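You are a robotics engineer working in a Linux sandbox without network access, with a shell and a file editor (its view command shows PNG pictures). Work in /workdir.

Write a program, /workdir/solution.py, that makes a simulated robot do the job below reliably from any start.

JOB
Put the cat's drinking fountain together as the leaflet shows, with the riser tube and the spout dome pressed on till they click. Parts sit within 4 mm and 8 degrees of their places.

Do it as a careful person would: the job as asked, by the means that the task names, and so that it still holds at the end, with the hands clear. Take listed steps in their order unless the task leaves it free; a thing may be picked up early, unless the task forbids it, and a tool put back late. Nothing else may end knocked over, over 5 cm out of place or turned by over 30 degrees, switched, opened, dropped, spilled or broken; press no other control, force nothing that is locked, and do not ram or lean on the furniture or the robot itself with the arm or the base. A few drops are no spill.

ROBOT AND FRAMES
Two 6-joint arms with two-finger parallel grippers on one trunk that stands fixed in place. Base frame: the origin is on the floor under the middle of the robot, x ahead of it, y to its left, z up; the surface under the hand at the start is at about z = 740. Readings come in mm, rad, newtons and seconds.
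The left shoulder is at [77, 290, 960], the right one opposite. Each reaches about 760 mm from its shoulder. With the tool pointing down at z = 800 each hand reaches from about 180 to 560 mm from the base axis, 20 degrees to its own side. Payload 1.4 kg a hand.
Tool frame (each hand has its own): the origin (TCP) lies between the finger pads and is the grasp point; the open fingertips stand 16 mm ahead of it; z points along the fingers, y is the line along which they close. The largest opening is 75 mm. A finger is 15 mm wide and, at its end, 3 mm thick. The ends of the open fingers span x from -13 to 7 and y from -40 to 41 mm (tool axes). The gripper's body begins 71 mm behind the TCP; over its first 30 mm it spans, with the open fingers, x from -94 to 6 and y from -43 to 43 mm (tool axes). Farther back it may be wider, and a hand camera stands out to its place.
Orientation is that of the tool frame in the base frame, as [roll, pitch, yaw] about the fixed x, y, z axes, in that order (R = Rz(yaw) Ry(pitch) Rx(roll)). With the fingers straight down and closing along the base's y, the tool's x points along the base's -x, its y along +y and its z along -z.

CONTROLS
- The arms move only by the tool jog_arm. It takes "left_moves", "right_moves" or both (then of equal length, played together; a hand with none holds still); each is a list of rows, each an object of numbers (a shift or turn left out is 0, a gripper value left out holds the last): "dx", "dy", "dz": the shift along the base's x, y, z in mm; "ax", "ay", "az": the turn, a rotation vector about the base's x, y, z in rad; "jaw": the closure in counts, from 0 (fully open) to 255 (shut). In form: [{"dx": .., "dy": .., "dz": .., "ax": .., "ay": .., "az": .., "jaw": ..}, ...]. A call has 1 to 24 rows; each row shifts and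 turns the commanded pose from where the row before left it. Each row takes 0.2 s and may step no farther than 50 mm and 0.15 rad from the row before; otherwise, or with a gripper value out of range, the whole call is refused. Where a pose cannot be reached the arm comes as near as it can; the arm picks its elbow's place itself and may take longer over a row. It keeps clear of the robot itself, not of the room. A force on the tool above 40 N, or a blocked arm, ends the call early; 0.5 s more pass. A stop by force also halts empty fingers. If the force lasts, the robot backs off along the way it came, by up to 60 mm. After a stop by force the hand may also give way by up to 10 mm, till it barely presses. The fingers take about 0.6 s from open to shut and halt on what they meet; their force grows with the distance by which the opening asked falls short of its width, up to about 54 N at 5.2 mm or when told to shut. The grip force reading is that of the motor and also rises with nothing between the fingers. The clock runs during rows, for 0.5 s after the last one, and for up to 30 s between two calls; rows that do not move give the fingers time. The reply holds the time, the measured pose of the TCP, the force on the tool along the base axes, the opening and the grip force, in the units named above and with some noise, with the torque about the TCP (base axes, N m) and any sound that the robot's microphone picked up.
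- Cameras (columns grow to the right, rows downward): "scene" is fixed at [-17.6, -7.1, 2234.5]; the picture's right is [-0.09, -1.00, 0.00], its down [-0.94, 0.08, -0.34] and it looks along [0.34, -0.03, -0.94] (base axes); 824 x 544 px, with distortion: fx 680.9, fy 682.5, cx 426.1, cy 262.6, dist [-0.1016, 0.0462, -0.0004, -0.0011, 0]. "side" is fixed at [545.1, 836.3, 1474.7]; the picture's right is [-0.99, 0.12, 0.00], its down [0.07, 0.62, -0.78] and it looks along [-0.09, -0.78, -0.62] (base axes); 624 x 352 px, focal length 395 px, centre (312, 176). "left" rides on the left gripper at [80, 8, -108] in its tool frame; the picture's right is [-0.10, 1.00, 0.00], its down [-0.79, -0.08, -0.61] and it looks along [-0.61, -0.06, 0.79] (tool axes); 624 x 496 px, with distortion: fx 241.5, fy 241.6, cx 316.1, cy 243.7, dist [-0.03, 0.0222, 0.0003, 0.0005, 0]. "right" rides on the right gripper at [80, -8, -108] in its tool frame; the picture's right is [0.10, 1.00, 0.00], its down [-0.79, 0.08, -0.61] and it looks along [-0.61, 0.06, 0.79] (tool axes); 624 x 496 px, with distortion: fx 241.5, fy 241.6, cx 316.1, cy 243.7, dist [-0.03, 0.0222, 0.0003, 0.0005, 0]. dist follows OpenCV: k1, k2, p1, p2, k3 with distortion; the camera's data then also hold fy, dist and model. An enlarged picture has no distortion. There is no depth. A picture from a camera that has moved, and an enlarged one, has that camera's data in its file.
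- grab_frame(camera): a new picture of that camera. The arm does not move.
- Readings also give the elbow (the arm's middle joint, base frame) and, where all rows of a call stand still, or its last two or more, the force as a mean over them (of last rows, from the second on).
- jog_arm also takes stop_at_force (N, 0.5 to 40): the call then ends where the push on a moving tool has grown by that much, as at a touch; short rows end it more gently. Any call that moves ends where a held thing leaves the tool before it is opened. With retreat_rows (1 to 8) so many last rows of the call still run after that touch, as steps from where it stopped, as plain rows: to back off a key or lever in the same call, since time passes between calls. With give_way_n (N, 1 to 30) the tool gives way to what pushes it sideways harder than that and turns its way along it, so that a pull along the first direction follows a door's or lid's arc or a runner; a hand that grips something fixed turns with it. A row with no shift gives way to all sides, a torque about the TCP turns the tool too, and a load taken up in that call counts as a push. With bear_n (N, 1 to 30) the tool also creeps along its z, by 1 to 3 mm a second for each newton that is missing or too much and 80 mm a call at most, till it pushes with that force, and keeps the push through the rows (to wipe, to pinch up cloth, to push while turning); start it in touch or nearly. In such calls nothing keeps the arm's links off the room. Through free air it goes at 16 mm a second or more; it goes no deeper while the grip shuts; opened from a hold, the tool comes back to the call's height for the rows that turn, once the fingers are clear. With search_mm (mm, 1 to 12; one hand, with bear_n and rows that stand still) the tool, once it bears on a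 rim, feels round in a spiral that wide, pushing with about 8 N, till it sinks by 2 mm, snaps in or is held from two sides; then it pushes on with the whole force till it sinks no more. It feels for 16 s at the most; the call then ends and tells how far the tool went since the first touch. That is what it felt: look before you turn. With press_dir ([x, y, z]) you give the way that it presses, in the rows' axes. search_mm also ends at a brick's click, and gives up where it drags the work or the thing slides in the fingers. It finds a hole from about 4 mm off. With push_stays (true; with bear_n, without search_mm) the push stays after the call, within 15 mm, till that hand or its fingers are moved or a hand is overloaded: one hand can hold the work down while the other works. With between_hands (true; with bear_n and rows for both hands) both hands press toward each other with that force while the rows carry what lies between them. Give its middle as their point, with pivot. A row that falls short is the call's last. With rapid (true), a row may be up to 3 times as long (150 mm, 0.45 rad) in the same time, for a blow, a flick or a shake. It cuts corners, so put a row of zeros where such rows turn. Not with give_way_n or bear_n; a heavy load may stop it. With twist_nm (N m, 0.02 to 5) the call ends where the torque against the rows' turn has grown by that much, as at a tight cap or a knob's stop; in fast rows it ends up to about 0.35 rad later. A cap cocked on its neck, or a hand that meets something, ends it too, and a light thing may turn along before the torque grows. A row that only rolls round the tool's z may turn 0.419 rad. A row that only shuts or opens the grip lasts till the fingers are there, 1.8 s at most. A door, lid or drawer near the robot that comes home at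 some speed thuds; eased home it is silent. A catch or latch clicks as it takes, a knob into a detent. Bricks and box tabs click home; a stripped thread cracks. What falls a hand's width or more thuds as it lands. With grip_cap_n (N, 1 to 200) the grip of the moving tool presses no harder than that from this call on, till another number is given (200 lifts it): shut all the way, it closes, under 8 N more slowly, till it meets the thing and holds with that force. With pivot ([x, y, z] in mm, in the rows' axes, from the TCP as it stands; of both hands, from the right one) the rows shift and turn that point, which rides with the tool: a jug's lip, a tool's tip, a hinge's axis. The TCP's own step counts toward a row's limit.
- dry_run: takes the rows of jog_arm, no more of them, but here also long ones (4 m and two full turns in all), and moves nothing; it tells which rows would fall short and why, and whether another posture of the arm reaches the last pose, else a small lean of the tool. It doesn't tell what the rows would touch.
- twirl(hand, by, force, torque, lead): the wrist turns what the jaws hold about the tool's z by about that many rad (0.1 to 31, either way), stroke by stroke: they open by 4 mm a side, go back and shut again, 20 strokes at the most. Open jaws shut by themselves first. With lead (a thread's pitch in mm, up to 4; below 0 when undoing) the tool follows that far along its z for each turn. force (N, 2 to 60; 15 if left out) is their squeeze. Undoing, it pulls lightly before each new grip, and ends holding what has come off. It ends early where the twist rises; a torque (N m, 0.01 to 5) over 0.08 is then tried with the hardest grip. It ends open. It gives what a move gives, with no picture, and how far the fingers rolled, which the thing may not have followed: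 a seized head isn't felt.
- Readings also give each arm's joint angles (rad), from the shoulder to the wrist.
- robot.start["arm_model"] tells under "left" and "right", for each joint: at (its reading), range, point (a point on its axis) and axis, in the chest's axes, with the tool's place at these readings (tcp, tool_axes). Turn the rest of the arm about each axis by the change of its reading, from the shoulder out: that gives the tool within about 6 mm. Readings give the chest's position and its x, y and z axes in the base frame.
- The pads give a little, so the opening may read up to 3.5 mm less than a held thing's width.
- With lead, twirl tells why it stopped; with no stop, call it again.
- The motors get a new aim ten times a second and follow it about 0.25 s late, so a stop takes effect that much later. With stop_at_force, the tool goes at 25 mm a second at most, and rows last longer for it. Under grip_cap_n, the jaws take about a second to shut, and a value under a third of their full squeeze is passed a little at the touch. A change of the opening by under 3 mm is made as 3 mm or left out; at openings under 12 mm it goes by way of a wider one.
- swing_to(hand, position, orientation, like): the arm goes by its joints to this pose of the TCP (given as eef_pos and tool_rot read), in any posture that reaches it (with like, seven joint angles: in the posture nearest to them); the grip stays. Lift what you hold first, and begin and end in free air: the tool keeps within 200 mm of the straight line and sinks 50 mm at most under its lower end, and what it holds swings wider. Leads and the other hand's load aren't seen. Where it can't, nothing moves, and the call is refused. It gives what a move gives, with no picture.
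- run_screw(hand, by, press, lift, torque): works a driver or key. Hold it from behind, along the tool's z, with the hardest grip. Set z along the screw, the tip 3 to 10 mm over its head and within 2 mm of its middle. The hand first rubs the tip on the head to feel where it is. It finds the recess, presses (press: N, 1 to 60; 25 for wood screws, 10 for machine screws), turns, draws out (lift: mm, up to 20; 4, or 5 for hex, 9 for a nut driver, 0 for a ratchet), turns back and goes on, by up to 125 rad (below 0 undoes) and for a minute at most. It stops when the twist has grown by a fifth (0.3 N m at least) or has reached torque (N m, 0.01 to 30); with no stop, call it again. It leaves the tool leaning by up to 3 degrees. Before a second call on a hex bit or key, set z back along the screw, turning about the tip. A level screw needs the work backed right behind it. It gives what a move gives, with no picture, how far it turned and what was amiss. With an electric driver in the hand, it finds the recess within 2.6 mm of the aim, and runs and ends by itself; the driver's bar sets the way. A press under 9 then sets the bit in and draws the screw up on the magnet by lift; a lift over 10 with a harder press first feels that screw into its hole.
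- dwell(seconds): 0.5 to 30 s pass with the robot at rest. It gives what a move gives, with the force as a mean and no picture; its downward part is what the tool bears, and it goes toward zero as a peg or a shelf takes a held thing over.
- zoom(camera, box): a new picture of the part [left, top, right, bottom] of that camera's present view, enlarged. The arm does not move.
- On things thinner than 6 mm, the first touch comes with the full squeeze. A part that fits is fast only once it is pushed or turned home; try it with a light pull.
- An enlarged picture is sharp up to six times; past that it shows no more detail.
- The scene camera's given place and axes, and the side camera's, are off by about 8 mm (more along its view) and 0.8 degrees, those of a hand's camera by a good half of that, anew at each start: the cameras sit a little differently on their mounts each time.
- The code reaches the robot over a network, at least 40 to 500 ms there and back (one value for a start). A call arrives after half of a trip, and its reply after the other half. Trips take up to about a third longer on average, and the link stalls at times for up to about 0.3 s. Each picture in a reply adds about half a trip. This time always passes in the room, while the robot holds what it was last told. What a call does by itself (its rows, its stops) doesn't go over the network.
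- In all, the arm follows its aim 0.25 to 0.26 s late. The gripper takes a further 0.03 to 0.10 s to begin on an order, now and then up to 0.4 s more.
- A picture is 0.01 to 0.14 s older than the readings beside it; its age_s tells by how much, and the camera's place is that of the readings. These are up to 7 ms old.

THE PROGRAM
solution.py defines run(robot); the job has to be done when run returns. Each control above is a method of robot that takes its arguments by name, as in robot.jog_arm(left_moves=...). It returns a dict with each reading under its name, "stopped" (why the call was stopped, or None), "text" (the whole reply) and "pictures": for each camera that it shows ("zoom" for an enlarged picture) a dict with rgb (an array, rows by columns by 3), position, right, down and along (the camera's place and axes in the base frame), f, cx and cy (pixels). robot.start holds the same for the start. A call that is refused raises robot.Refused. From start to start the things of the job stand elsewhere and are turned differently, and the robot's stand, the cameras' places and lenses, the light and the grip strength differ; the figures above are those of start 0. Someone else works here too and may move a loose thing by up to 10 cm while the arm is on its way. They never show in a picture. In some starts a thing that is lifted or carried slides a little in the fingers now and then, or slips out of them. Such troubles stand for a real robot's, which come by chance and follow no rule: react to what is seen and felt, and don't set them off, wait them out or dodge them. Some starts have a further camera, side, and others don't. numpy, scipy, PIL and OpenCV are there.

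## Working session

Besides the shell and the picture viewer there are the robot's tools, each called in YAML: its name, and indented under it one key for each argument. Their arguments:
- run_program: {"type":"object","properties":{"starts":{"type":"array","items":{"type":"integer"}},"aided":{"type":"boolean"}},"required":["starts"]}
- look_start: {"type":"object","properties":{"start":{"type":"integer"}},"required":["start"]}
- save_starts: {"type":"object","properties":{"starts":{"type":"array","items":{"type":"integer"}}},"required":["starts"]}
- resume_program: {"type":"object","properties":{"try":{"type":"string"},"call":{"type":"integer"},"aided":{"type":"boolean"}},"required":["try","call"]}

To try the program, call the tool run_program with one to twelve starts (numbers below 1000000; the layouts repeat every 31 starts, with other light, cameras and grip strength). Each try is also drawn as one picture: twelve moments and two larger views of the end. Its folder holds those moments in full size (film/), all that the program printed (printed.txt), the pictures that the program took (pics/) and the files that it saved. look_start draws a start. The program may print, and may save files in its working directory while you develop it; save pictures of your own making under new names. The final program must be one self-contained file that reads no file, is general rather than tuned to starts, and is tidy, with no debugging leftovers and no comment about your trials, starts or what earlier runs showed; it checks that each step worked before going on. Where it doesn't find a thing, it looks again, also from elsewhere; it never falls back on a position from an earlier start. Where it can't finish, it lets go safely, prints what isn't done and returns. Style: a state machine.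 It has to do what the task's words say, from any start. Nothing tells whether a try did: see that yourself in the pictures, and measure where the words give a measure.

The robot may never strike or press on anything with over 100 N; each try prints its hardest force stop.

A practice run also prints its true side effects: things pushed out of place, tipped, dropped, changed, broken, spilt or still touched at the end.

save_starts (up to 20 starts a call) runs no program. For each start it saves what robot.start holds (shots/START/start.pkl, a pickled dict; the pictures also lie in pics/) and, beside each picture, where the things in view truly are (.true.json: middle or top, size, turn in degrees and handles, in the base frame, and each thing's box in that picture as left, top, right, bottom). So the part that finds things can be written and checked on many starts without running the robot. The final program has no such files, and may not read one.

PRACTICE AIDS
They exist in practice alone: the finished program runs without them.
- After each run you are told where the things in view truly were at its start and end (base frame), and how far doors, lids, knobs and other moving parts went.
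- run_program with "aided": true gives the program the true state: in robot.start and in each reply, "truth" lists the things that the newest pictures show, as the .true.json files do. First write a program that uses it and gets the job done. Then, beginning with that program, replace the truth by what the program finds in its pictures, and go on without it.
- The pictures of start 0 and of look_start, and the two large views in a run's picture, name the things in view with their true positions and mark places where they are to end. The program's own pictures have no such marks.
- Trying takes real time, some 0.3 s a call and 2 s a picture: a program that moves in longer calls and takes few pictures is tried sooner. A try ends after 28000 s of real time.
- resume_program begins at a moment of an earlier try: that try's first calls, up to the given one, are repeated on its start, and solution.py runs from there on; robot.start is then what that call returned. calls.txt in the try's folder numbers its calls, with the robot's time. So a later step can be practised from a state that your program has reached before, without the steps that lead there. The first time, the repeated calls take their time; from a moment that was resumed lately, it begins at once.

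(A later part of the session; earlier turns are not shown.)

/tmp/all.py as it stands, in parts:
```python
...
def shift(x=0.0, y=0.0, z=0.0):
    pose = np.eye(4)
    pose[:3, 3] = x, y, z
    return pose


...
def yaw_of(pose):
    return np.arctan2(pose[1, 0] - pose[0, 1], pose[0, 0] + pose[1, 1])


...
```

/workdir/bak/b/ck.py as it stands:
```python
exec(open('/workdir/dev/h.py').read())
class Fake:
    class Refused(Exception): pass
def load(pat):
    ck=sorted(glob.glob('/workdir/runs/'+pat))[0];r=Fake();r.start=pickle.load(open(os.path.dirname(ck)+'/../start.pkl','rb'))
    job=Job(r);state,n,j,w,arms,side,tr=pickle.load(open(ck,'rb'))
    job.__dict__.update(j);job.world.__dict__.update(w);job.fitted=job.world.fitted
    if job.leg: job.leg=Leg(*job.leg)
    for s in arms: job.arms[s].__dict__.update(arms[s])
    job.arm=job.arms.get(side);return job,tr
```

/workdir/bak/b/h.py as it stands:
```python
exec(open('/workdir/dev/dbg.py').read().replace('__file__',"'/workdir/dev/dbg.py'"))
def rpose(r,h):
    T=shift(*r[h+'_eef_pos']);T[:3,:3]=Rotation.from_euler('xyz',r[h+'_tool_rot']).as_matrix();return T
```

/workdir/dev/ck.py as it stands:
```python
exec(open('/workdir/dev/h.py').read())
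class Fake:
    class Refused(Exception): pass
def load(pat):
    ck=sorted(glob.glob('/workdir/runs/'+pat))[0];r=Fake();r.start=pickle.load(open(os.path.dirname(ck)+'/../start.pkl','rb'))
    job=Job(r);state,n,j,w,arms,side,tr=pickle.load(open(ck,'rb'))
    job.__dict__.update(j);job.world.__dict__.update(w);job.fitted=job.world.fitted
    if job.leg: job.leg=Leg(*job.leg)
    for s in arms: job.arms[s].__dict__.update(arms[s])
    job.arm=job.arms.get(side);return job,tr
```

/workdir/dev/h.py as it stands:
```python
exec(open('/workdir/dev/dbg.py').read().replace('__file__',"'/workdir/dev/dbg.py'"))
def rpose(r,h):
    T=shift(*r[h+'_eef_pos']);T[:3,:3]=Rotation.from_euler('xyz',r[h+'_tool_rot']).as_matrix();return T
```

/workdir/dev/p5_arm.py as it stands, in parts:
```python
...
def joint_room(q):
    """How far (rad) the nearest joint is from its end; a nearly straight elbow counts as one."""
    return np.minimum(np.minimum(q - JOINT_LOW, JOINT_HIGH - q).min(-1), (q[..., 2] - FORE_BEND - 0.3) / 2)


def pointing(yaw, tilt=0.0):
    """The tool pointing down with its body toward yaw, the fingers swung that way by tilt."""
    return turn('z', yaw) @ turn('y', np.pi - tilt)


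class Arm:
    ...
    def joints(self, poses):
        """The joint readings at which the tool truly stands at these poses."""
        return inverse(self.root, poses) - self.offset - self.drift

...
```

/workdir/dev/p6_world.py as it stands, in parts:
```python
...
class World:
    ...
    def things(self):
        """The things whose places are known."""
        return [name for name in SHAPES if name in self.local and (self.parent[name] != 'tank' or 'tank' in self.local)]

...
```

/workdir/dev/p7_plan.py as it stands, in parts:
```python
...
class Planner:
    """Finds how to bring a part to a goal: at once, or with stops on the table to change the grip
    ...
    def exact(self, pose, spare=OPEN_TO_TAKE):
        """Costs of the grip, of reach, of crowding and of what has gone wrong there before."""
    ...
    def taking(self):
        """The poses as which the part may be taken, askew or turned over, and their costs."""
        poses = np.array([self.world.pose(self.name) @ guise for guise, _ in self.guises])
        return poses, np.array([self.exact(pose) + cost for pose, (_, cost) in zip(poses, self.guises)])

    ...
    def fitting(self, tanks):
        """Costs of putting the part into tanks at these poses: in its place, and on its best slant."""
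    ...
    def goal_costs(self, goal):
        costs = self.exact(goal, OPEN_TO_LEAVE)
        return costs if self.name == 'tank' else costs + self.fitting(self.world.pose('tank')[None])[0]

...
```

View /tmp/m.png

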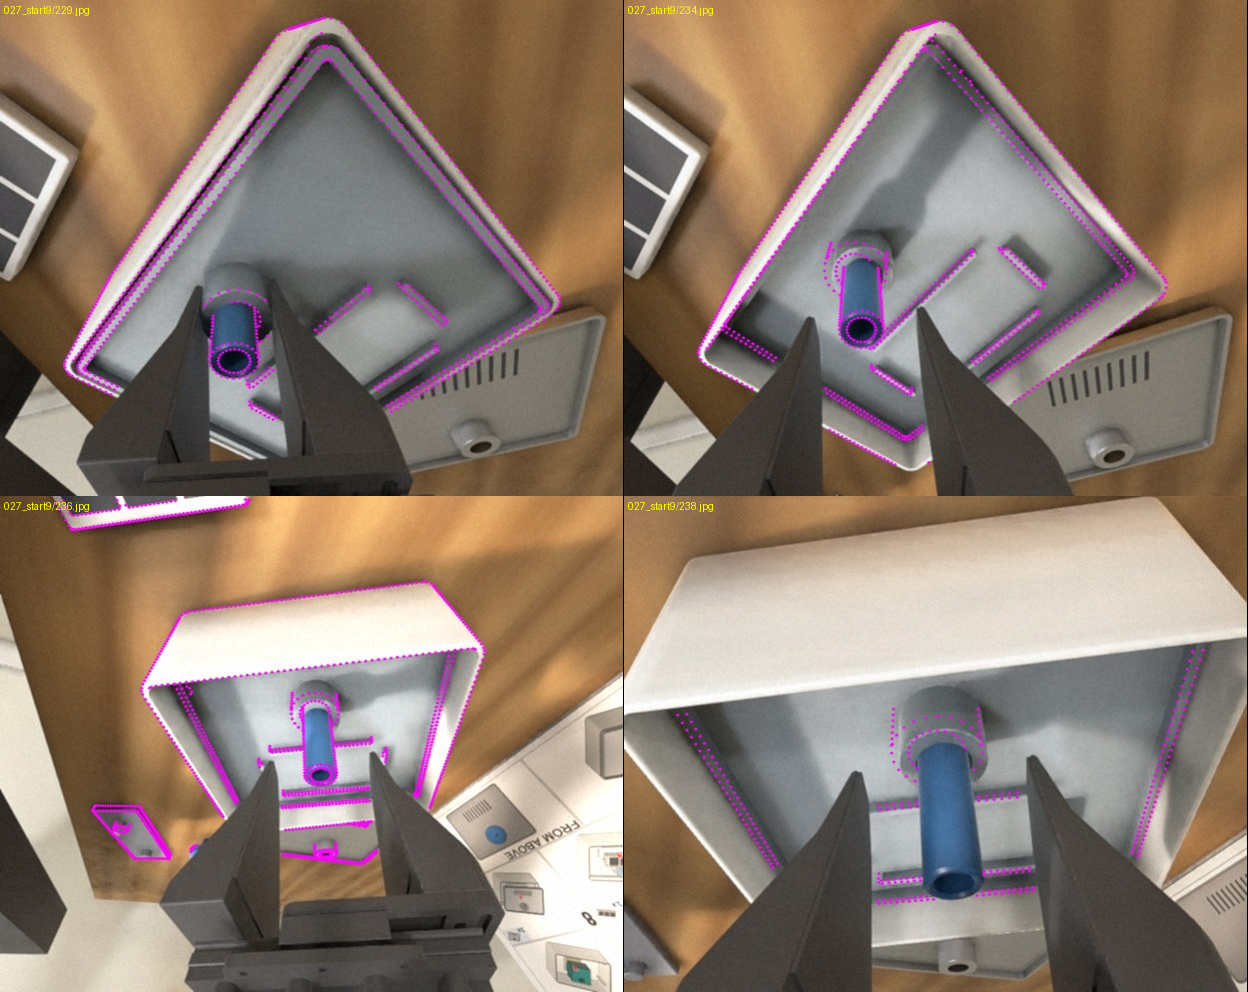

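```bash
cd /workdir && grep -B6 -m1 "no clear way" runs/027_start13/log.txt | cut -c1-150; cat > /tmp/t5.py <<'E'
exec(open('/workdir/dev/ck.py').read())
job,tr=load('027_start13/ck/0063_recover*')
for a in job.arms.values():
    print(a.side,deg(a.offset))
    for place in PARKS:
        pose = shift(place[0], a.sign * place[1], place[2]) @ pointing(a.sign * place[3]);print(a.joints(pose),joint_room(a.joints(pose)))
for run,pat in(('5','0129_plan'),('19','*_plan'),('3','*_plan')):
    ck=sorted(glob.glob('runs/027_start%s/ck/%s*'%(run,pat)))[-1];job,tr=load(ck[5:]);w=job.world;name=job.name
    p=Planner(w,name,thorough=False);goal=w.pose('tank')@PLACES[name]
    take=p.taking()[1];g=p.goal_costs(goal)
    print(run,name,'take',take.min((0,2)).round(1),'\n goal',g.min(1).round(1),'\n exact',p.exact(goal,OPEN_TO_LEAVE).min(1).round(1),'\n fit',p.fitting(w.pose('tank')[None])[0].min(1).round(1))
    print({k:(w.pose(k)[:3,3].round(0),round(deg(yaw_of(w.pose(k))))) for k in w.things()},[deg(a.offset) for a in w.arms.values()])
E
OMP_NUM_THREADS=1 python /tmp/t5.py
```

```text
  VOTE cover [0.88 0.08 0.77 0.07] sh 0.54
  #40 see left cover m=0.88 sh=0.54 d=[ 0.6 -0.3  0.6  0.1 -0.2 -0.0] sd=[2.4 2.1 3.2 0.3 0.5 0.3] 1.5s
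  #40 see left leaflet m=0.72 sh=0.96 d=[-18.6   6.1   2.2  -0.1   0.0   6.1] sd=[20.5 20.9  1.9  0.3  0.4  6.0] 0.2s
== #40 t=64 real=213 inspect tank 
  #43 see right tank m=0.78 sh=0.97 d=[ -7.8  -7.8 -11.5  -0.5   4.4  -2.4] sd=[12.3 13.3  9.1  1.8  1.8  2.4] 0.5s
== #45 t=74 real=232 inspect tank 
!! setback no clear way
left [ 1.63  2.1  -1.06  1.85  1.08  0.86]
[ 0.43 -0.15  1.79  1.45 -0.02 -0.05] 0.08018132941130496
[-0.76  0.02  1.63  1.44 -0.02 -0.15] 0.0858248267539321
right [ 1.29 -0.19 -0.36 -3.09  0.43 -2.73]
[-0.48 -0.11  1.78  1.54 -0.01  0.09] -0.005945225697119749
[ 0.71  0.06  1.62  1.53 -0.01  0.18] -0.00030172835449260305
5 foam take [[inf inf inf 0.1 0.4 0.9 inf inf inf 0.2 0.5 1.  inf inf inf 2.  1.9 inf]
 [inf inf inf inf inf inf inf inf inf inf inf inf inf inf inf inf inf inf]] 
 goal [[inf inf inf inf inf inf inf inf inf inf inf inf inf inf inf inf inf inf]
 [inf inf inf inf inf inf inf inf inf inf inf inf inf inf inf inf inf inf]] 
 exact [[inf inf inf 2.2 1.1 inf inf inf inf 1.9 1.2 inf inf inf inf inf inf inf]
 [inf inf inf inf 1.4 inf inf inf inf inf 1.5 inf inf inf inf inf inf inf]] 
 fit [[inf inf inf inf inf 6.  inf inf inf inf inf inf inf inf inf inf inf inf]
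 [inf inf inf inf inf 6.3 inf inf inf inf inf inf inf inf inf inf inf inf]]
{'tank': (array([525., -26., 740.]), 60), 'pump': (array([501., -12., 744.]), 60), 'foam': (array([576., 169., 739.]), 59), 'cover': (array([412.,  79., 740.]), -11), 'riser': (array([ 439., -239.,  748.]), 0), 'deck': (array([520., 317., 740.]), -174), 'filter': (array([380., 385., 740.]), 105), 'plate': (array([ 704., -308.,  740.]), -34), 'dome': (array([ 412., -137.,  741.]), 0), 'stand': (array([ 432., -281.,  740.]), -96), 'leaflet': (array([837., 172., 740.]), -100)} [array([-1.42,  0.16,  0.02,  0.41,  0.58,  2.64]), array([-1.73,  0.  ,  0.94,  4.17, -0.77, -1.82])]
19 foam take [[0.3 0.  0.1 2.3 0.5 0.9 0.4 0.1 0.4 0.9 0.5 1.  inf 2.7 1.6 1.2 0.7 1. ]
 [inf inf inf 1.6 inf inf inf inf inf 3.5 inf inf 2.  inf inf inf 1.7 1.2]] 
 goal [[inf inf inf inf 7.1 inf inf inf inf inf 7.6 inf inf inf inf inf inf inf]
 [inf inf inf inf 7.1 inf inf inf inf inf 7.6 inf inf inf inf inf inf inf]] 
 exact [[inf inf 0.7 0.8 1.1 inf inf inf 3.8 0.9 1.2 inf inf inf inf inf inf inf]
 [inf inf 0.7 0.8 1.1 inf inf inf 0.8 0.9 1.2 inf inf inf inf inf inf inf]] 
 fit [[inf inf inf inf 6.  6.  inf inf inf inf 6.4 inf inf inf inf inf inf inf]
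 [inf inf inf inf 6.  6.  inf inf inf inf 6.4 inf inf inf inf inf inf inf]]
{'tank': (array([426.,  -3., 740.]), 90), 'pump': (array([398.,  -3., 744.]), 90), 'foam': (array([404., 129., 740.]), 166), 'cover': (array([284., -17., 740.]), -93), 'riser': (array([ 313., -221.,  748.]), 0), 'deck': (array([518., 209., 740.]), 171), 'filter': (array([368., 458., 739.]), 104), 'plate': (array([ 498., -224.,  740.]), -19), 'dome': (array([ 274., -310.,  749.]), 0), 'stand': (array([ 289., -254.,  740.]), 54), 'leaflet': (array([749.,  65., 740.]), -93)} [array([ 0.32,  0.18, -0.12, -0.07, -1.49, -0.18]), array([ 0.42,  0.02, -0.43, -1.65, -0.97,  1.34])]
3 filter take [[0.4 0.1 0.1 0.6 2.  3.  0.6 0.4 0.7 0.8 2.3 3.6 0.9 0.7 1.  2.3 2.7 4.3]
 [inf inf inf inf inf inf inf inf inf inf inf inf inf inf inf inf inf inf]] 
 goal [[inf inf inf inf inf inf inf inf inf inf inf inf inf inf inf inf inf inf]
 [inf inf inf inf inf inf inf inf inf inf inf inf inf inf inf inf inf inf]] 
 exact [[inf inf inf inf inf inf inf inf inf inf inf inf inf inf inf inf inf inf]
 [inf inf inf inf inf inf inf inf inf inf inf inf inf inf inf inf inf inf]] 
 fit [[inf 1.6 0.8 0.8 0.8 5.8 inf 1.  0.8 0.8 0.9 5.8 inf 0.8 0.8 0.8 0.9 5.8]
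 [0.8 0.8 0.8 0.8 0.8 5.8 0.8 0.8 0.8 0.8 0.9 5.8 0.8 0.8 0.8 0.8 0.9 5.8]]
{'tank': (array([376., -26., 741.]), -61), 'pump': (array([401., -13., 744.]), -61), 'foam': (array([371., -30., 744.]), 119), 'cover': (array([389., -18., 744.]), -61), 'riser': (array([408.,  -9., 778.]), 44), 'deck': (array([378., -26., 794.]), -61), 'filter': (array([284., 459., 740.]), 44), 'plate': (array([ 475., -208.,  740.]), -122), 'dome': (array([ 264., -149.,  741.]), 0), 'stand': (array([ 287., -272.,  740.]), -117), 'leaflet': (array([725., -27., 740.]), -91)} [array([-0.32,  0.06,  0.47, -0.68,  0.3 ,  0.77]), array([-1.31,  0.08,  0.26,  1.59, -1.19,  0.71])]
```

```bash
cd /workdir && grep -h PASS runs/027*/log.txt | awk '{k=$2" "$3" "$4; n[k]++} END{for(k in n) print k,n[k]}' | sort; grep -H "PASS.*False" runs/027*/log.txt | cut -c10-150; grep -H "PASS foam 8.2" runs/027*/log.txt | cut -c10-150; awk '/choose pump/{f++} f>=2' runs/027_start19/log.txt | grep -E "^==|!!" | cut -c1-100 | head -30
```

```text
cover 34 True 8
cover 8.2 True 8
deck 31 True 9
deck 69 True 9
dome 15 True 5
filter 5.3 True 5
foam 34 True 8
foam 8.2 True 8
plate 44 True 7
plate 6 False 26
plate 6 True 5
pump 8.2 True 10
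riser 12 True 8
start1/log.txt:  PASS plate 6 False height 35.9 -> 47.1 [ 2.3 -3.0 38.6  4.6 -2.5  0.6] ([851.0, 895.0], 5)
start1/log.txt:  PASS plate 6 False height 7.9 -> 6.9 [-4.8 -3.9  6.2  0.0 -0.4  4.8] ([825.0, 852.0], 0)
start1/log.txt:  PASS plate 6 False height 0.4 -> 5.6 [ 0.8  0.7  2.1  2.3 -0.8  0.8] ([819.0, 852.0], 2)
start1/log.txt:  PASS plate 6 False height 2.3 -> 4.6 [-1.0 -2.2  1.7  1.0 -1.1  0.8] ([819.0, 851.0], 1)
start1/log.txt:  PASS plate 6 False height 0.3 -> 5.3 [-0.4 -0.3  1.3  2.5 -1.0  1.0] ([819.0, 852.0], 2)
start1/log.txt:  PASS plate 6 False height 1.0 -> 9.3 [-0.8  0.3  2.5  2.8 -2.5  0.6] ([819.0, 853.0], 2)
start8/log.txt:  PASS plate 6 False height 40.1 -> 40.4 [ 3.0  6.5 34.2  2.6 -1.8  0.2] ([850.0, 889.0], 3)
start8/log.txt:  PASS plate 6 False height 40.7 -> 40.8 [ 3.3  6.8 34.3  3.0 -1.8 -0.2] ([849.0, 890.0], 3)
start8/log.txt:  PASS plate 6 False height 40.1 -> 40.5 [ 3.1  7.2 34.4  2.9 -1.6  0.1] ([850.0, 889.0], 3)
start8/log.txt:  PASS plate 6 False height 40.8 -> 41.4 [ 3.6  7.6 34.6  3.1 -1.8  0.1] ([849.0, 890.0], 4)
start8/log.txt:  PASS plate 6 False height 40.9 -> 41.5 [ 3.8  8.3 34.5  3.2 -1.9  0.2] ([849.0, 890.0], 4)
start8/log.txt:  PASS plate 6 False height 41.6 -> 41.8 [ 3.9  8.5 34.6  3.2 -2.0 -0.1] ([849.0, 890.0], 4)
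start8/log.txt:  PASS plate 6 False height 40.1 -> 40.4 [ 2.7  7.7 34.4  2.8 -1.6  0.2] ([850.0, 889.0], 3)
start8/log.txt:  PASS plate 6 False height 40.8 -> 41.1 [ 3.1  8.2 34.6  3.1 -1.6 -0.1] ([849.0, 890.0], 3)
start8/log.txt:  PASS plate 6 False height 39.0 -> 39.1 [ 0.9  6.9 33.9  2.5 -1.3  0.3] ([851.0, 889.0], 3)
start8/log.txt:  PASS plate 6 False height 39.9 -> 40.1 [ 1.3  7.1 34.2  2.9 -1.4  0.1] ([850.0, 889.0], 3)
start8/log.txt:  PASS plate 6 False height 40.3 -> 40.4 [ 1.8  7.3 33.9  3.0 -1.7  0.2] ([849.0, 890.0], 3)
start8/log.txt:  PASS plate 6 False height 40.8 -> 41.1 [ 2.0  8.3 34.5  3.2 -1.6  0.1] ([849.0, 890.0], 4)
start8/log.txt:  PASS plate 6 False height 40.1 -> 40.7 [ 2.2  7.7 34.4  3.0 -1.6  0.1] ([850.0, 889.0], 3)
start8/log.txt:  PASS plate 6 False height 40.5 -> 41.0 [ 2.6  9.0 34.8  3.0 -1.6  0.0] ([850.0, 890.0], 3)
start8/log.txt:  PASS plate 6 False height 41.0 -> 41.0 [ 2.8  8.3 34.5  3.0 -1.8  0.2] ([849.0, 890.0], 3)
start8/log.txt:  PASS plate 6 False height 41.5 -> 41.6 [ 3.1  9.5 34.8  3.2 -1.8 -0.1] ([849.0, 890.0], 4)
start8/log.txt:  PASS plate 6 False height 4.7 -> 5.8 [ 3.7 -1.1  4.4 -0.1 -0.9  0.1] ([822.0, 852.0], 1)
start8/log.txt:  PASS plate 6 False height 8.0 -> 7.6 [ 3.5 -3.3  5.5 -0.7 -0.7 -0.6] ([823.0, 854.0], 1)
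start8/log.txt:  PASS plate 6 False height 4.9 -> 6.2 [ 4.1 -1.1  4.4 -0.3 -0.9  0.1] ([822.0, 853.0], 1)
start8/log.txt:  PASS plate 6 False height 8.4 -> 8.3 [ 3.4 -3.6  5.5 -1.0 -1.0 -0.8] ([822.0, 855.0], 2)
start0/log.txt:  PASS foam 8.2 True height -1.6 -> -0.8 [-3.6  0.3 -1.0 -0.4  0.4  0.1] ([744.0, 775.0], 1)
start1/log.txt:  PASS foam 8.2 True height -1.1 -> -0.5 [-2.8 -0.3 -0.7 -0.1  0.6  0.1] ([744.0, 774.0], 0)
start18/log.txt:  PASS foam 8.2 True height -1.6 -> -1.2 [-0.6 -1.9 -1.3 -0.2  0.1  0.0] ([744.0, 775.0], 2)
start2/log.txt:  PASS foam 8.2 True height -0.8 -> -1.0 [ 3.6 -2.0 -1.3 -0.4 -0.5 -0.1] ([744.0, 775.0], 2)
start3/log.txt:  PASS foam 8.2 True height -1.3 -> -0.2 [ 1.5 -0.8 -0.4 -0.5  0.2  0.2] ([744.0, 775.0], 3)
start7/log.txt:  PASS foam 8.2 True height -0.1 -> 0.2 [ 4.6 -2.3 -0.4 -1.9 -0.4 -0.1] ([745.0, 776.0], 2)
start8/log.txt:  PASS foam 8.2 True height 0.5 -> 2.0 [ 1.5  2.5  1.9  0.5 -0.0 -0.3] ([744.0, 775.0], 1)
start9/log.txt:  PASS foam 8.2 True height -1.4 -> -0.6 [-0.8  0.0 -0.8  0.0  0.5 -0.2] ([744.0, 774.0], 1)
== #119 t=236 real=479 choose pump true c=[393.0, -8.0, 767.0] yaw=89.0 tilt=0 z=[744.0, 790.0] | es
== #119 t=236 real=479 plan foam 
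== #119 t=236 real=480 approach foam 
== #122 t=246 real=493 take foam true c=[388.0, 145.0, 755.0] yaw=-98.0 tilt=0 z=[740.0, 770.0] | es
  !! TRUTH moved foam [388.0, 145.0, 755.0] -98.0 -> [397.0, 144.0, 756.0] -96.0 #127
== #129 t=255 real=509 carry foam true c=[398.0, 143.0, 792.0] yaw=-96.0 tilt=2 z=[776.0, 808.0] | e
== #131 t=260 real=521 plan foam 
== #131 t=260 real=522 carry foam true c=[430.0, -8.0, 852.0] yaw=-89.0 tilt=3 z=[836.0, 868.0] | es
== #133 t=264 real=530 plan foam 
== #133 t=264 real=530 carry foam true c=[427.0, -7.0, 849.0] yaw=-88.0 tilt=4 z=[833.0, 865.0] | es
== #135 t=267 real=538 plan foam 
== #135 t=267 real=539 carry foam true c=[427.0, -9.0, 855.0] yaw=-88.0 tilt=5 z=[839.0, 872.0] | es
== #136 t=274 real=547 set_down foam 
== #143 t=285 real=569 plan foam 
== #143 t=285 real=569 approach foam 
== #146 t=293 real=580 take foam true c=[381.0, 190.0, 755.0] yaw=-124.0 tilt=0 z=[740.0, 770.0] | e
== #154 t=302 real=594 carry foam true c=[382.0, 191.0, 791.0] yaw=-126.0 tilt=2 z=[776.0, 807.0] | 
== #156 t=308 real=606 plan foam 
== #156 t=308 real=606 carry foam true c=[431.0, -11.0, 851.0] yaw=-90.0 tilt=1 z=[836.0, 866.0] | e
== #158 t=312 real=613 plan foam 
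== #158 t=312 real=614 carry foam true c=[423.0, -6.0, 851.0] yaw=-89.0 tilt=1 z=[836.0, 867.0] | es
== #160 t=315 real=622 plan foam 
== #160 t=315 real=623 carry foam true c=[421.0, -8.0, 854.0] yaw=-90.0 tilt=1 z=[838.0, 869.0] | es
== #162 t=319 real=631 plan foam 
== #162 t=319 real=631 carry foam true c=[423.0, -10.0, 855.0] yaw=-90.0 tilt=2 z=[840.0, 871.0] | e
== #164 t=322 real=637 plan foam 
== #164 t=322 real=638 carry foam true c=[423.0, -8.0, 855.0] yaw=-90.0 tilt=1 z=[839.0, 870.0] | es
== #166 t=325 real=645 plan foam 
== #166 t=325 real=645 carry foam true c=[422.0, -8.0, 855.0] yaw=-90.0 tilt=1 z=[839.0, 870.0] | es
== #168 t=329 real=652 plan foam 
```

```bash
cd /workdir; wc -l dev/p*.py dev/h.py dev/dbg2.py dev/dbg3.py; cat solution.py; cat dev/p9_job.py
```

```text
    77 dev/p1_geom.py
   145 dev/p2_shape.py
   117 dev/p3_parts.py
   225 dev/p4_fit.py
   217 dev/p5_arm.py
   239 dev/p6_world.py
   462 dev/p7_plan.py
   214 dev/p8_find.py
   470 dev/p9_job.py
    13 dev/plot.py
     3 dev/h.py
    41 dev/dbg2.py
    99 dev/dbg3.py
  2322 total
for _f in('h','dbg2','dbg3'): exec(open('/workdir/dev/%s.py'%_f).read())
def run(robot): start_job(robot)

# ---------------------------------------------------------------- the job

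WEIGHTS = {'tank': 2.4, 'deck': 0.7, 'plate': 0.7, 'pump': 0.6}
# Where the left hand waits (x, y, z, yaw), and where it goes if its arm hides something from there.
PARKS = ((235, 385, 1020, 0.5), (235, 135, 1020, -0.6))
# Points, with the distances from which the hands look at them, that together show the whole table.
RASTER = [((800, y, 900), 500) for y in (150, -100)]
RASTER += [((x, y, TABLE), 330) for x in (350, 600) for y in (-130, 130, 400, -400)]
MOST_TRIES = 14
MOST_SETBACKS = 30


class Setback(Exception):
    """Something went otherwise than planned."""


class Job:
    """The state machine. Each state is a method that returns the name of the next state."""

    def __init__(self, robot):
        self.robot, self.world = robot, World(robot)
        self.arms, self.fitted, self.tries = self.world.arms, self.world.fitted, collections.Counter()
        self.sought, self.fresh, self.tank_is_set = [*COLOURS, 'leaflet'], [], False
        self.arm, self.name = self.arms['left'], 'tank'
        self.goal = self.leg = self.place = self.aimed = self.opening = None

    def run(self, state='prepare'):
        while state:
            try:
                state = getattr(self, state)()
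            except (Setback, self.robot.Refused) as setback:
                print(f'{self.name}: {setback}')
                state = 'recover' if self.may_try('setbacks', MOST_SETBACKS) else 'finish'

    def may_try(self, what, most):
        self.tries[what] += 1
        return self.tries[what] <= most

    # ------------------------------------------------------------ moves

    def guard(self, stopped):
        if stopped:
            raise Setback(stopped)

    def travel(self, arm, target, **options):
        """Takes a hand, with what it holds, round all things to a pose."""
        if not arm.aim_is_sure:
            arm.renew_aim()
        held = self.world.contents(arm.side)
        points = [hand_points(max(arm.opening, options.get('jaw', 0)))]
        points += [apply(self.world.local[name], bulk(SHAPES[name])) for name in held]
        path = Room(self.world, held).way(arm, target, np.concatenate(points))
        if path is None:
            raise Setback('no clear way')
        for name in held:
            self.world.loosen(name, spread(1, 1.2))
        self.guard(arm.follow(path, **options))

    def park(self, arms, place=PARKS[0]):
        for arm in arms:
            pose = shift(place[0], arm.sign * place[1], place[2]) @ pointing(arm.sign * place[3])
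            if norm(arm.miss(pose)[:3]) > 40:
                self.travel(arm, pose)

    def work_with(self, arm):
        """Makes this the working arm, and gets the other one out of its way."""
        self.park(other for other in self.arms.values() if other is not arm)
        self.arm = arm

    def look_out(self, point, distance):
        """Brings a hand's camera to where it sees a point. Says whether it could."""
        arm, pose = lookout(self.world, np.array(point), distance)
        if arm:
            self.work_with(arm)
            self.travel(arm, pose, jaw=WIDEST)
        return arm is not None

    def rise(self, height):
        """Lifts the working hand straight up, as far as it reaches."""
        arm = self.arm
        targets = [shift(0, 0, height * k) @ arm.pose for k in (1, 0.8, 0.6, 0.4, 0.2)]
        self.guard(arm.move(next((pose for pose in targets if joint_room(arm.joints(pose)) > 0), targets[-1])))

    def touch_down(self, tool):
        """Goes to a pose, lowers the held part from there till it stands, and lets it go."""
        for depth in range(0, 300, 9):
            target = shift(0, 0, -depth) @ tool
            self.guard(self.arm.move(target, 6, free=False))
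            if depth and self.arm.miss(target)[2] < -4.5:
                break
        self.let_go()

    def let_go(self):
        self.arm.load = (0.0, np.zeros(3))
        self.arm.relax()
        self.arm.send([], jaw=min(max(self.arm.width, self.arm.opening) + OPEN_TO_LEAVE, WIDEST), rest=2)
        self.world.shapes[self.name] = SHAPES[self.name]

    def has_room(self, tool, opening):
        """Whether the working hand reaches that pose and touches nothing there but the part."""
        clearance = Room(self.world, [self.name]).clearance(apply(tool, hand_points(opening)))
        return clearance >= 1 and joint_room(self.arm.joints(tool)) > 0.02

    # ------------------------------------------------------------ the part at hand

    @property
    def is_held(self):
        return self.name in self.world.things() and self.world.parent[self.name] in SIDES

    def tool_for(self, pose, above=0.0):
        return shift(0, 0, above) @ pose @ inv(self.world.local[self.name])

    def seat(self):
        """Where the part belongs in the tank."""
        return self.world.pose('tank') @ self.place

    def guided_seat(self):
        """The seat, shifted to where the nozzle or the riser that guides the part truly stands."""
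        world, seat = self.world, self.seat()
        if self.name == 'riser':
            axis = (apply(world.pose('pump'), (0, 8, 40)) + apply(world.pose('cover'), (0, 21.25, 40))) / 2
        elif self.name in (*RIMS, 'dome'):
            axis = apply(world.pose('riser'), (0, 0, 85))
        else:
            return seat
        return shift(*(axis - apply(seat, guide(self.name)))[:2]) @ seat

    def height(self):
        """How high the part's highest lower corner stands above its place."""
        corners = apply(self.world.pose(self.name), underside(SHAPES[self.name].corners, 999))
        return apply(inv(self.seat()), corners)[:, 2].max()

    def is_seated(self):
        pose = inv(self.seat()) @ self.world.pose(self.name)
        spin = wrap(yaw_of(pose), 2 * np.pi / SYMMETRY[self.name])
        return norm(pose[:2, 3]) < 3 and self.height() < 3.5 and max(abs(spin), lean_of(pose)) < rad(5)

    def has_passed(self, height):
        self.look_at_work()
        return self.height() < height - min(3.5, 0.45 * height)

    def pass_level(self, seat, height, wriggle=0.0):
        """Lowers the part, level, past an edge at that height over its seat. Says whether it passed."""
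        for _ in range(2):
            self.guard(self.arm.move(self.tool_for(seat(), height + 7), 7, free=False))
            self.look_at_work()
        self.guard(self.arm.trace([self.tool_for(seat(), height + above) for above in (2, -12)], 4))
        if self.has_passed(height):
            return True
        if wriggle:
            self.guard(self.arm.wriggle(self.tool_for(seat(), height - 10), 2, wriggle))
        return wriggle and self.has_passed(height)

    def slanted_tool(self, *slant):
        spin = inv(PLACES[self.name]) @ self.place
        return self.tool_for(self.guided_seat() @ inv(spin) @ slanted(self.name, *slant) @ spin)

    def slants(self):
        """The corners, each with a share of the slant, that leave the hand most room."""
        room, points = Room(self.world, enclosed(self.name)), hand_points(self.arm.opening)
        found = []
        for corner, share in itertools.product(ENTRIES[self.name].corners, (1, 0.6, 0.3)):
            tools = np.array([self.slanted_tool(corner, share, aside, -4) for aside in (1, -0.3)])
            cramped = (max(4 - room.clearance(carried(tools, points)).min(), 0) / 3) ** 2
            strained = np.maximum(1 - joint_room(self.arm.joints(tools)).min() / 0.06, 0) * 3
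            found.append((cramped + strained + 1.5 * (1 - share), corner, share))
        found.sort(key=lambda item: item[0])
        return [(corner, share) for cost, corner, share in found[:3] if cost < found[0][0] + 0.55]

    # ------------------------------------------------------------ looks

    def is_gone(self, name, fit, framed):
        """Whether a fit shows that a thing is no longer where it was."""
        if name == self.name:
            return name not in self.fitted and fit.share > 0.35 and fit.match < (0.22 if self.is_held else 0.3)
        if name == 'tank' and name in framed:
            return fit.share > 0.12 and fit.match < (0.46 if fit.share > 0.25 else 0.37)
        return name not in self.fitted and fit.share > 0.6 and fit.match < 0.2 and self.may_try(('alarm', name), 2)

    def look(self, margin=5.0, others=(), framed=()):
        """Looks at the part, and at others as far as they show, with the working hand's camera.
        Says whether the part was seen well."""
        world = self.world
        if self.is_held:
            world.loosen(self.name, spread(0.2, 0.3))
        fits = world.look(self.arm.side, [*others, self.name], [self.name, *framed], margin)
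        gone = [name for name, fit in fits.items() if self.is_gone(name, fit, framed)]
        for name in gone:
            if world.parent[name] not in SIDES:
                world.forget(name)
        if gone:
            raise Setback('not where expected: ' + ', '.join(gone))
        return fits[self.name].is_good

    def look_at_work(self, margin=3):
        self.world.loosen('tank', spread((1, 1, 0), (0, 0, 0.6)))
        return self.look(margin, ['tank', *(name for name in self.fitted if name != self.name)], ['tank'])

    def look_around(self):
        return self.look(90, [name for name in self.world.things() if name not in ('leaflet', self.name)])

    def missing(self):
        return [name for name in self.sought if name not in self.world.local]

    def vantages(self):
        """Brings the arms into one posture after another, and names the camera to search with."""
        lost = [self.world.last_seen[name] for name in self.missing() if name in self.world.last_seen]
        for pose in lost:
            if self.is_held or self.look_out((*pose[:2, 3], TABLE + 20), 300):
                yield self.arm.side
        for place in PARKS:
            self.park(self.arms.values(), place)
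            yield 'scene'
        for point, distance in RASTER:
            if not self.is_held and self.look_out(point, distance):
                yield self.arm.side

    # ------------------------------------------------------------ states: finding and planning

    def prepare(self):
        """Finds how each hand's camera sits."""
        for side, arm in self.arms.items():
            for opening in (WIDEST, 30):
                arm.send([], jaw=opening, rest=3)
                self.world.calibrate(side)
        return 'survey'

    def survey(self):
        """Seeks the things whose places are unknown, from one vantage after another."""
        for source in self.vantages() if self.missing() else ():
            search = Search(self.world, source)
            self.fresh += [name for name in self.missing() if search.find(name) and name != 'leaflet']
            if not self.missing():
                break
        self.sought = [name for name in self.sought if name in self.world.local or name not in FIXTURES]
        return 'inspect'

    def inspect(self):
        """Has a hand's camera make sure of the newly found things, the largest first."""
        world = self.world
        self.fresh = largest_first({name for name in self.fresh if name in world.local})
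        if self.is_held or not self.fresh:
            world.mark_table()
            return 'choose'
        first = self.fresh.pop(0)
        middle = world.corners([first]).mean(0)
        if self.look_out(middle, 290):
            for name in [first] + [name for name in self.fresh if norm(world.pose(name)[:3, 3] - middle) < 200]:
                fit = world.look(self.arm.side, [name], [name], 10)[name]
                if name != first and fit.share > 0.7 and fit.is_good:
                    self.fresh.remove(name)
                if name == first and fit.share > 0.5 and fit.match < 0.3 and self.may_try(('refuted', name), 3):
                    (world.forget if self.tries[name] else world.refute)(name)
                    return 'survey'
        return 'inspect'

    def choose(self):
        """Picks the next part, or first the tank if the parts go in better with it standing elsewhere."""
        left, known = [name for name in PLACES if name not in self.fitted], self.world.things()
        if not left:
            return 'finish'
        if 'tank' not in known or left[0] not in known:
            return 'finish' if not self.may_try('search', 3) else 'put_away' if self.is_held else 'survey'
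        if not self.is_held:
            self.goal = None if self.tank_is_set else best_tank_pose(self.world, [n for n in left if n in known])
            self.tank_is_set = self.goal is None
            self.name = left[0] if self.tank_is_set else 'tank'
        return 'plan'

    def plan(self):
        """Finds the next leg of the part's route."""
        world, name = self.world, self.name
        goal = self.goal if name == 'tank' else world.pose('tank') @ PLACES[name]
        routes = (Planner(world, name, thorough=thorough).route(goal) for thorough in (False, True))
        leg = next(filter(None, routes), None) if self.may_try(name, MOST_TRIES) else None
        if leg is None:
            print(f'{name}: no route')
            self.tank_is_set = name == 'tank' or 'plate' in self.fitted
            return 'finish' if not self.may_try('routes', 3) else 'put_away' if self.is_held else 'choose'
        self.leg = leg
        self.place = inv(world.pose('tank')) @ (leg.target if leg.final else goal)
        self.work_with(self.arms[leg.side])
        return 'carry' if self.is_held else 'approach'

    # ------------------------------------------------------------ states: moving a part

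    def approach(self):
        """Brings the open hand over the part, and sees whether all stands as planned."""
        world, arm, name, leg = self.world, self.arm, self.name, self.leg
        opening = min(leg.width + OPEN_TO_TAKE, WIDEST)
        self.aimed = world.pose(name) @ leg.take
        above = world.corners([name])[:, 2].max() + TIP - self.aimed[2, 3]
        self.travel(arm, shift(0, 0, above + 35) @ self.aimed, jaw=opening)
        if self.look_around() and name not in ('tank', *ROUND_PARTS) and self.is_seated():
            return 'accept'
        tool = world.pose(name) @ leg.take
        if norm(between(self.aimed, tool) / (1, 1, 1, 0.01, 0.01, 0.01)) > 35 or not self.has_room(tool, opening):
            return 'plan'
        self.guard(arm.move(shift(0, 0, above + 8) @ tool, 8))
        return 'take'

    def take(self):
        world, arm, name, leg = self.world, self.arm, self.name, self.leg
        if not self.look() and np.trace(world.relative(name, arm.side)[1][:3, :3]) > 4.5 ** 2:
            raise Setback('hidden from the hand')
        self.guard(arm.reach(world.pose(name) @ leg.take, 8))
        if arm.miss(world.pose(name) @ leg.take)[2] < -4:
            raise Setback('the fingers met something')
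        self.look()
        arm.width = leg.width
        self.guard(arm.relax(jaw=0, rest=5))
        if name in SQUASH and abs(arm.opening / leg.width - SQUASH[name]) < 0.22:
            squeeze = (arm.opening + 0.7) / leg.width - 1
            world.shapes[name] = SHAPES[name].squashed(1 + np.abs(leg.grip[:3, 1]) * squeeze)
        elif name in SQUASH or abs(arm.opening - leg.width + 1) > 4.5 or arm.opening < 1:
            raise Setback('the grip is wrong')
        local = inv(arm.pose) @ world.pose(name) @ leg.take @ inv(leg.grip)
        world.put(name, arm.side, shift(0, inv(leg.grip)[1, 3] - local[1, 3]) @ local, spread((1.5, 1, 1), 1.5))
        arm.load = WEIGHTS.get(name, 0.0), apply(world.local[name], SHAPES[name].corners.mean(0))
        self.opening, self.aimed, arm.snapped = arm.opening, None, False
        self.rise(35)
        self.look()
        return 'carry'

    def carry(self):
        if self.name == 'tank' or not self.leg.final:
            self.travel(self.arm, self.tool_for(self.leg.target, 25))
            return 'set_down'
        self.aimed = self.tool_for(self.seat())
        self.travel(self.arm, self.tool_for(self.guided_seat(), hover(self.name)))
        self.look_at_work(20)
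        if not self.has_room(self.tool_for(self.seat()), self.arm.opening):
            return 'plan'
        return 'line_up' if self.name in PAST_PUMP else 'fit'

    def set_down(self):
        world, name = self.world, self.name
        self.look_around()
        self.touch_down(self.tool_for(self.leg.target))
        world.hand_over(name, None, spread((1.5, 1.5, 2), 2))
        world.settle(name, self.leg.target, spread((999, 999, 0.3), (0.2, 0.2, 999)))
        self.tank_is_set |= self.leg.final
        self.rise(50)
        self.look_around()
        return 'choose' if self.leg.final else 'plan'

    # ------------------------------------------------------------ states: fitting a part

    def line_up(self):
        """Takes foam or cover down past the pump's top."""
        def seat():
            return shift(*self.world.pose('tank')[:3, 1] * PAST_PUMP[self.name]) @ self.seat()

        if any(self.pass_level(seat, PUMP_TOP) for _ in range(3)):
            return 'fit'
        raise Setback('does not pass the pump')

    def fit(self):
        """Brings the part into its opening."""
        arm, entry = self.arm, ENTRIES[self.name]
        arm.snapped = False
        for corner, share in itertools.islice(itertools.cycle(self.slants()), 6):
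            self.guard(arm.move(self.slanted_tool(corner, share, 1, 7), 8))
            self.look_at_work()
            self.guard(arm.reach(self.slanted_tool(corner, share, 1, 4), 5, self.world.local[self.name][:3, 3]))
            stops = [(share, 1, -4.5), (share, -1.2, -5.5), (0.3 * share, -1.3, -9), (0, 0, -13)]
            self.guard(arm.trace([self.slanted_tool(corner, *stop) for stop in stops], 3.5))
            if self.has_passed(entry.height):
                return 'press' if self.name in ROUND_PARTS else 'thread' if self.name in RIMS else 'settle'
            self.guard(arm.move(self.tool_for(self.guided_seat(), entry.height + 10), 8, free=False))
            self.world.loosen(self.name, spread(0.7, 2))
        raise Setback('does not go in')

    def thread(self):
        """Slides a tray down the riser and past the tank's rim."""
        if any(self.pass_level(self.seat, RIMS[self.name], rad(2.5)) for _ in range(4)):
            return 'settle'
        raise Setback('does not pass the rim')

    def settle(self):
        self.guard(self.arm.move(self.tool_for(self.seat(), -6), 5, free=False))
        return 'release'

    def press(self):
        """Presses riser or dome on till it clicks. A part that has caught on a rim is stirred off it."""
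        arm = self.arm
        for _ in range(2):
            if self.height() > 4.5:
                self.guard(arm.wriggle(self.tool_for(self.guided_seat(), -5), 4, 0))
            if not arm.snapped:
                self.guard(arm.press(self.world.local[self.name][:3, 3]))
            if arm.snapped:
                return 'release'
            self.look_at_work()
        raise Setback('no click')

    def release(self):
        world, name = self.world, self.name
        self.let_go()
        world.hand_over(name, 'tank', free_doubt(name, world.local[name], 1.2, 1.5))
        self.aimed = None
        if name in ROUND_PARTS:
            self.fitted.append(name)
        self.rise(max(TABLE + 135 - self.arm.pose[2, 3], 40))
        return 'check'

    def check(self):
        """Sees whether the part sits in its place; if not, it is taken again."""
        if (self.look_at_work() and self.is_seated()) or self.name in self.fitted:
            return 'accept'
        print(f'{self.name}: not seen in its place')
        return 'plan'

    def accept(self):
        world, name = self.world, self.name
        if world.parent[name] != 'tank':
            world.hand_over(name, 'tank', spread(0.1, 0.1))
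        seat = self.seat() @ turn('z', yaw_of(inv(self.seat()) @ world.pose(name)))
        world.settle(name, seat, spread((1, 1, 0.4), (0.5, 0.5, 2)))
        world.votes.pop(name, None)
        world.votes.pop('tank', None)
        if name not in self.fitted:
            self.fitted.append(name)
        return 'choose'

    # ------------------------------------------------------------ states: setbacks and the end

    def recover(self):
        """Gets the hand into free air, and finds out whether it still holds the part."""
        world, arm, name = self.world, self.arm, self.name
        if self.is_held and name in ROUND_PARTS and arm.snapped and 'tank' in world.local:
            return 'release'
        if self.aimed is not None:
            world.failures.append((arm.side, self.aimed))
            self.aimed = None
        if self.is_held and arm.opening < 0.5 * self.opening:
            world.forget(name)
        if not self.is_held:
            if arm.is_shut and arm.width:
                self.let_go()
            self.fresh.append(name)
            self.rise(max(TABLE + 160 - arm.pose[2, 3], 10))
            return 'survey'
        self.rise(max(TABLE + (35 if name == 'tank' else 135) - world.corners([name])[:, 2].min(), 5))
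        world.loosen(name, spread(5, 8))
        return 'survey' if world.look(arm.side, [name], [name])[name].is_good else 'put_away'

    def put_away(self):
        """Sets the held part down on a free spot of the table, to seek it there anew."""
        spot = Planner(self.world, self.name, thorough=True).nearest_spot()
        if spot is not None:
            with contextlib.suppress(Setback):
                self.travel(self.arm, self.tool_for(spot, 45))
        self.touch_down(self.arm.pose)
        self.world.forget(self.name)
        self.rise(120)
        return 'survey'

    def finish(self):
        """Leaves the hands empty and clear, and tells what is not done."""
        if self.is_held:
            with contextlib.suppress(Setback, self.robot.Refused):
                self.put_away()
        for arm in self.arms.values():
            with contextlib.suppress(Setback, self.robot.Refused):
                self.park([arm])
        left = [name for name in PLACES if name not in self.fitted]
        print('Not fitted: ' + ', '.join(left) if left else 'The fountain is put together.')
        return None
```

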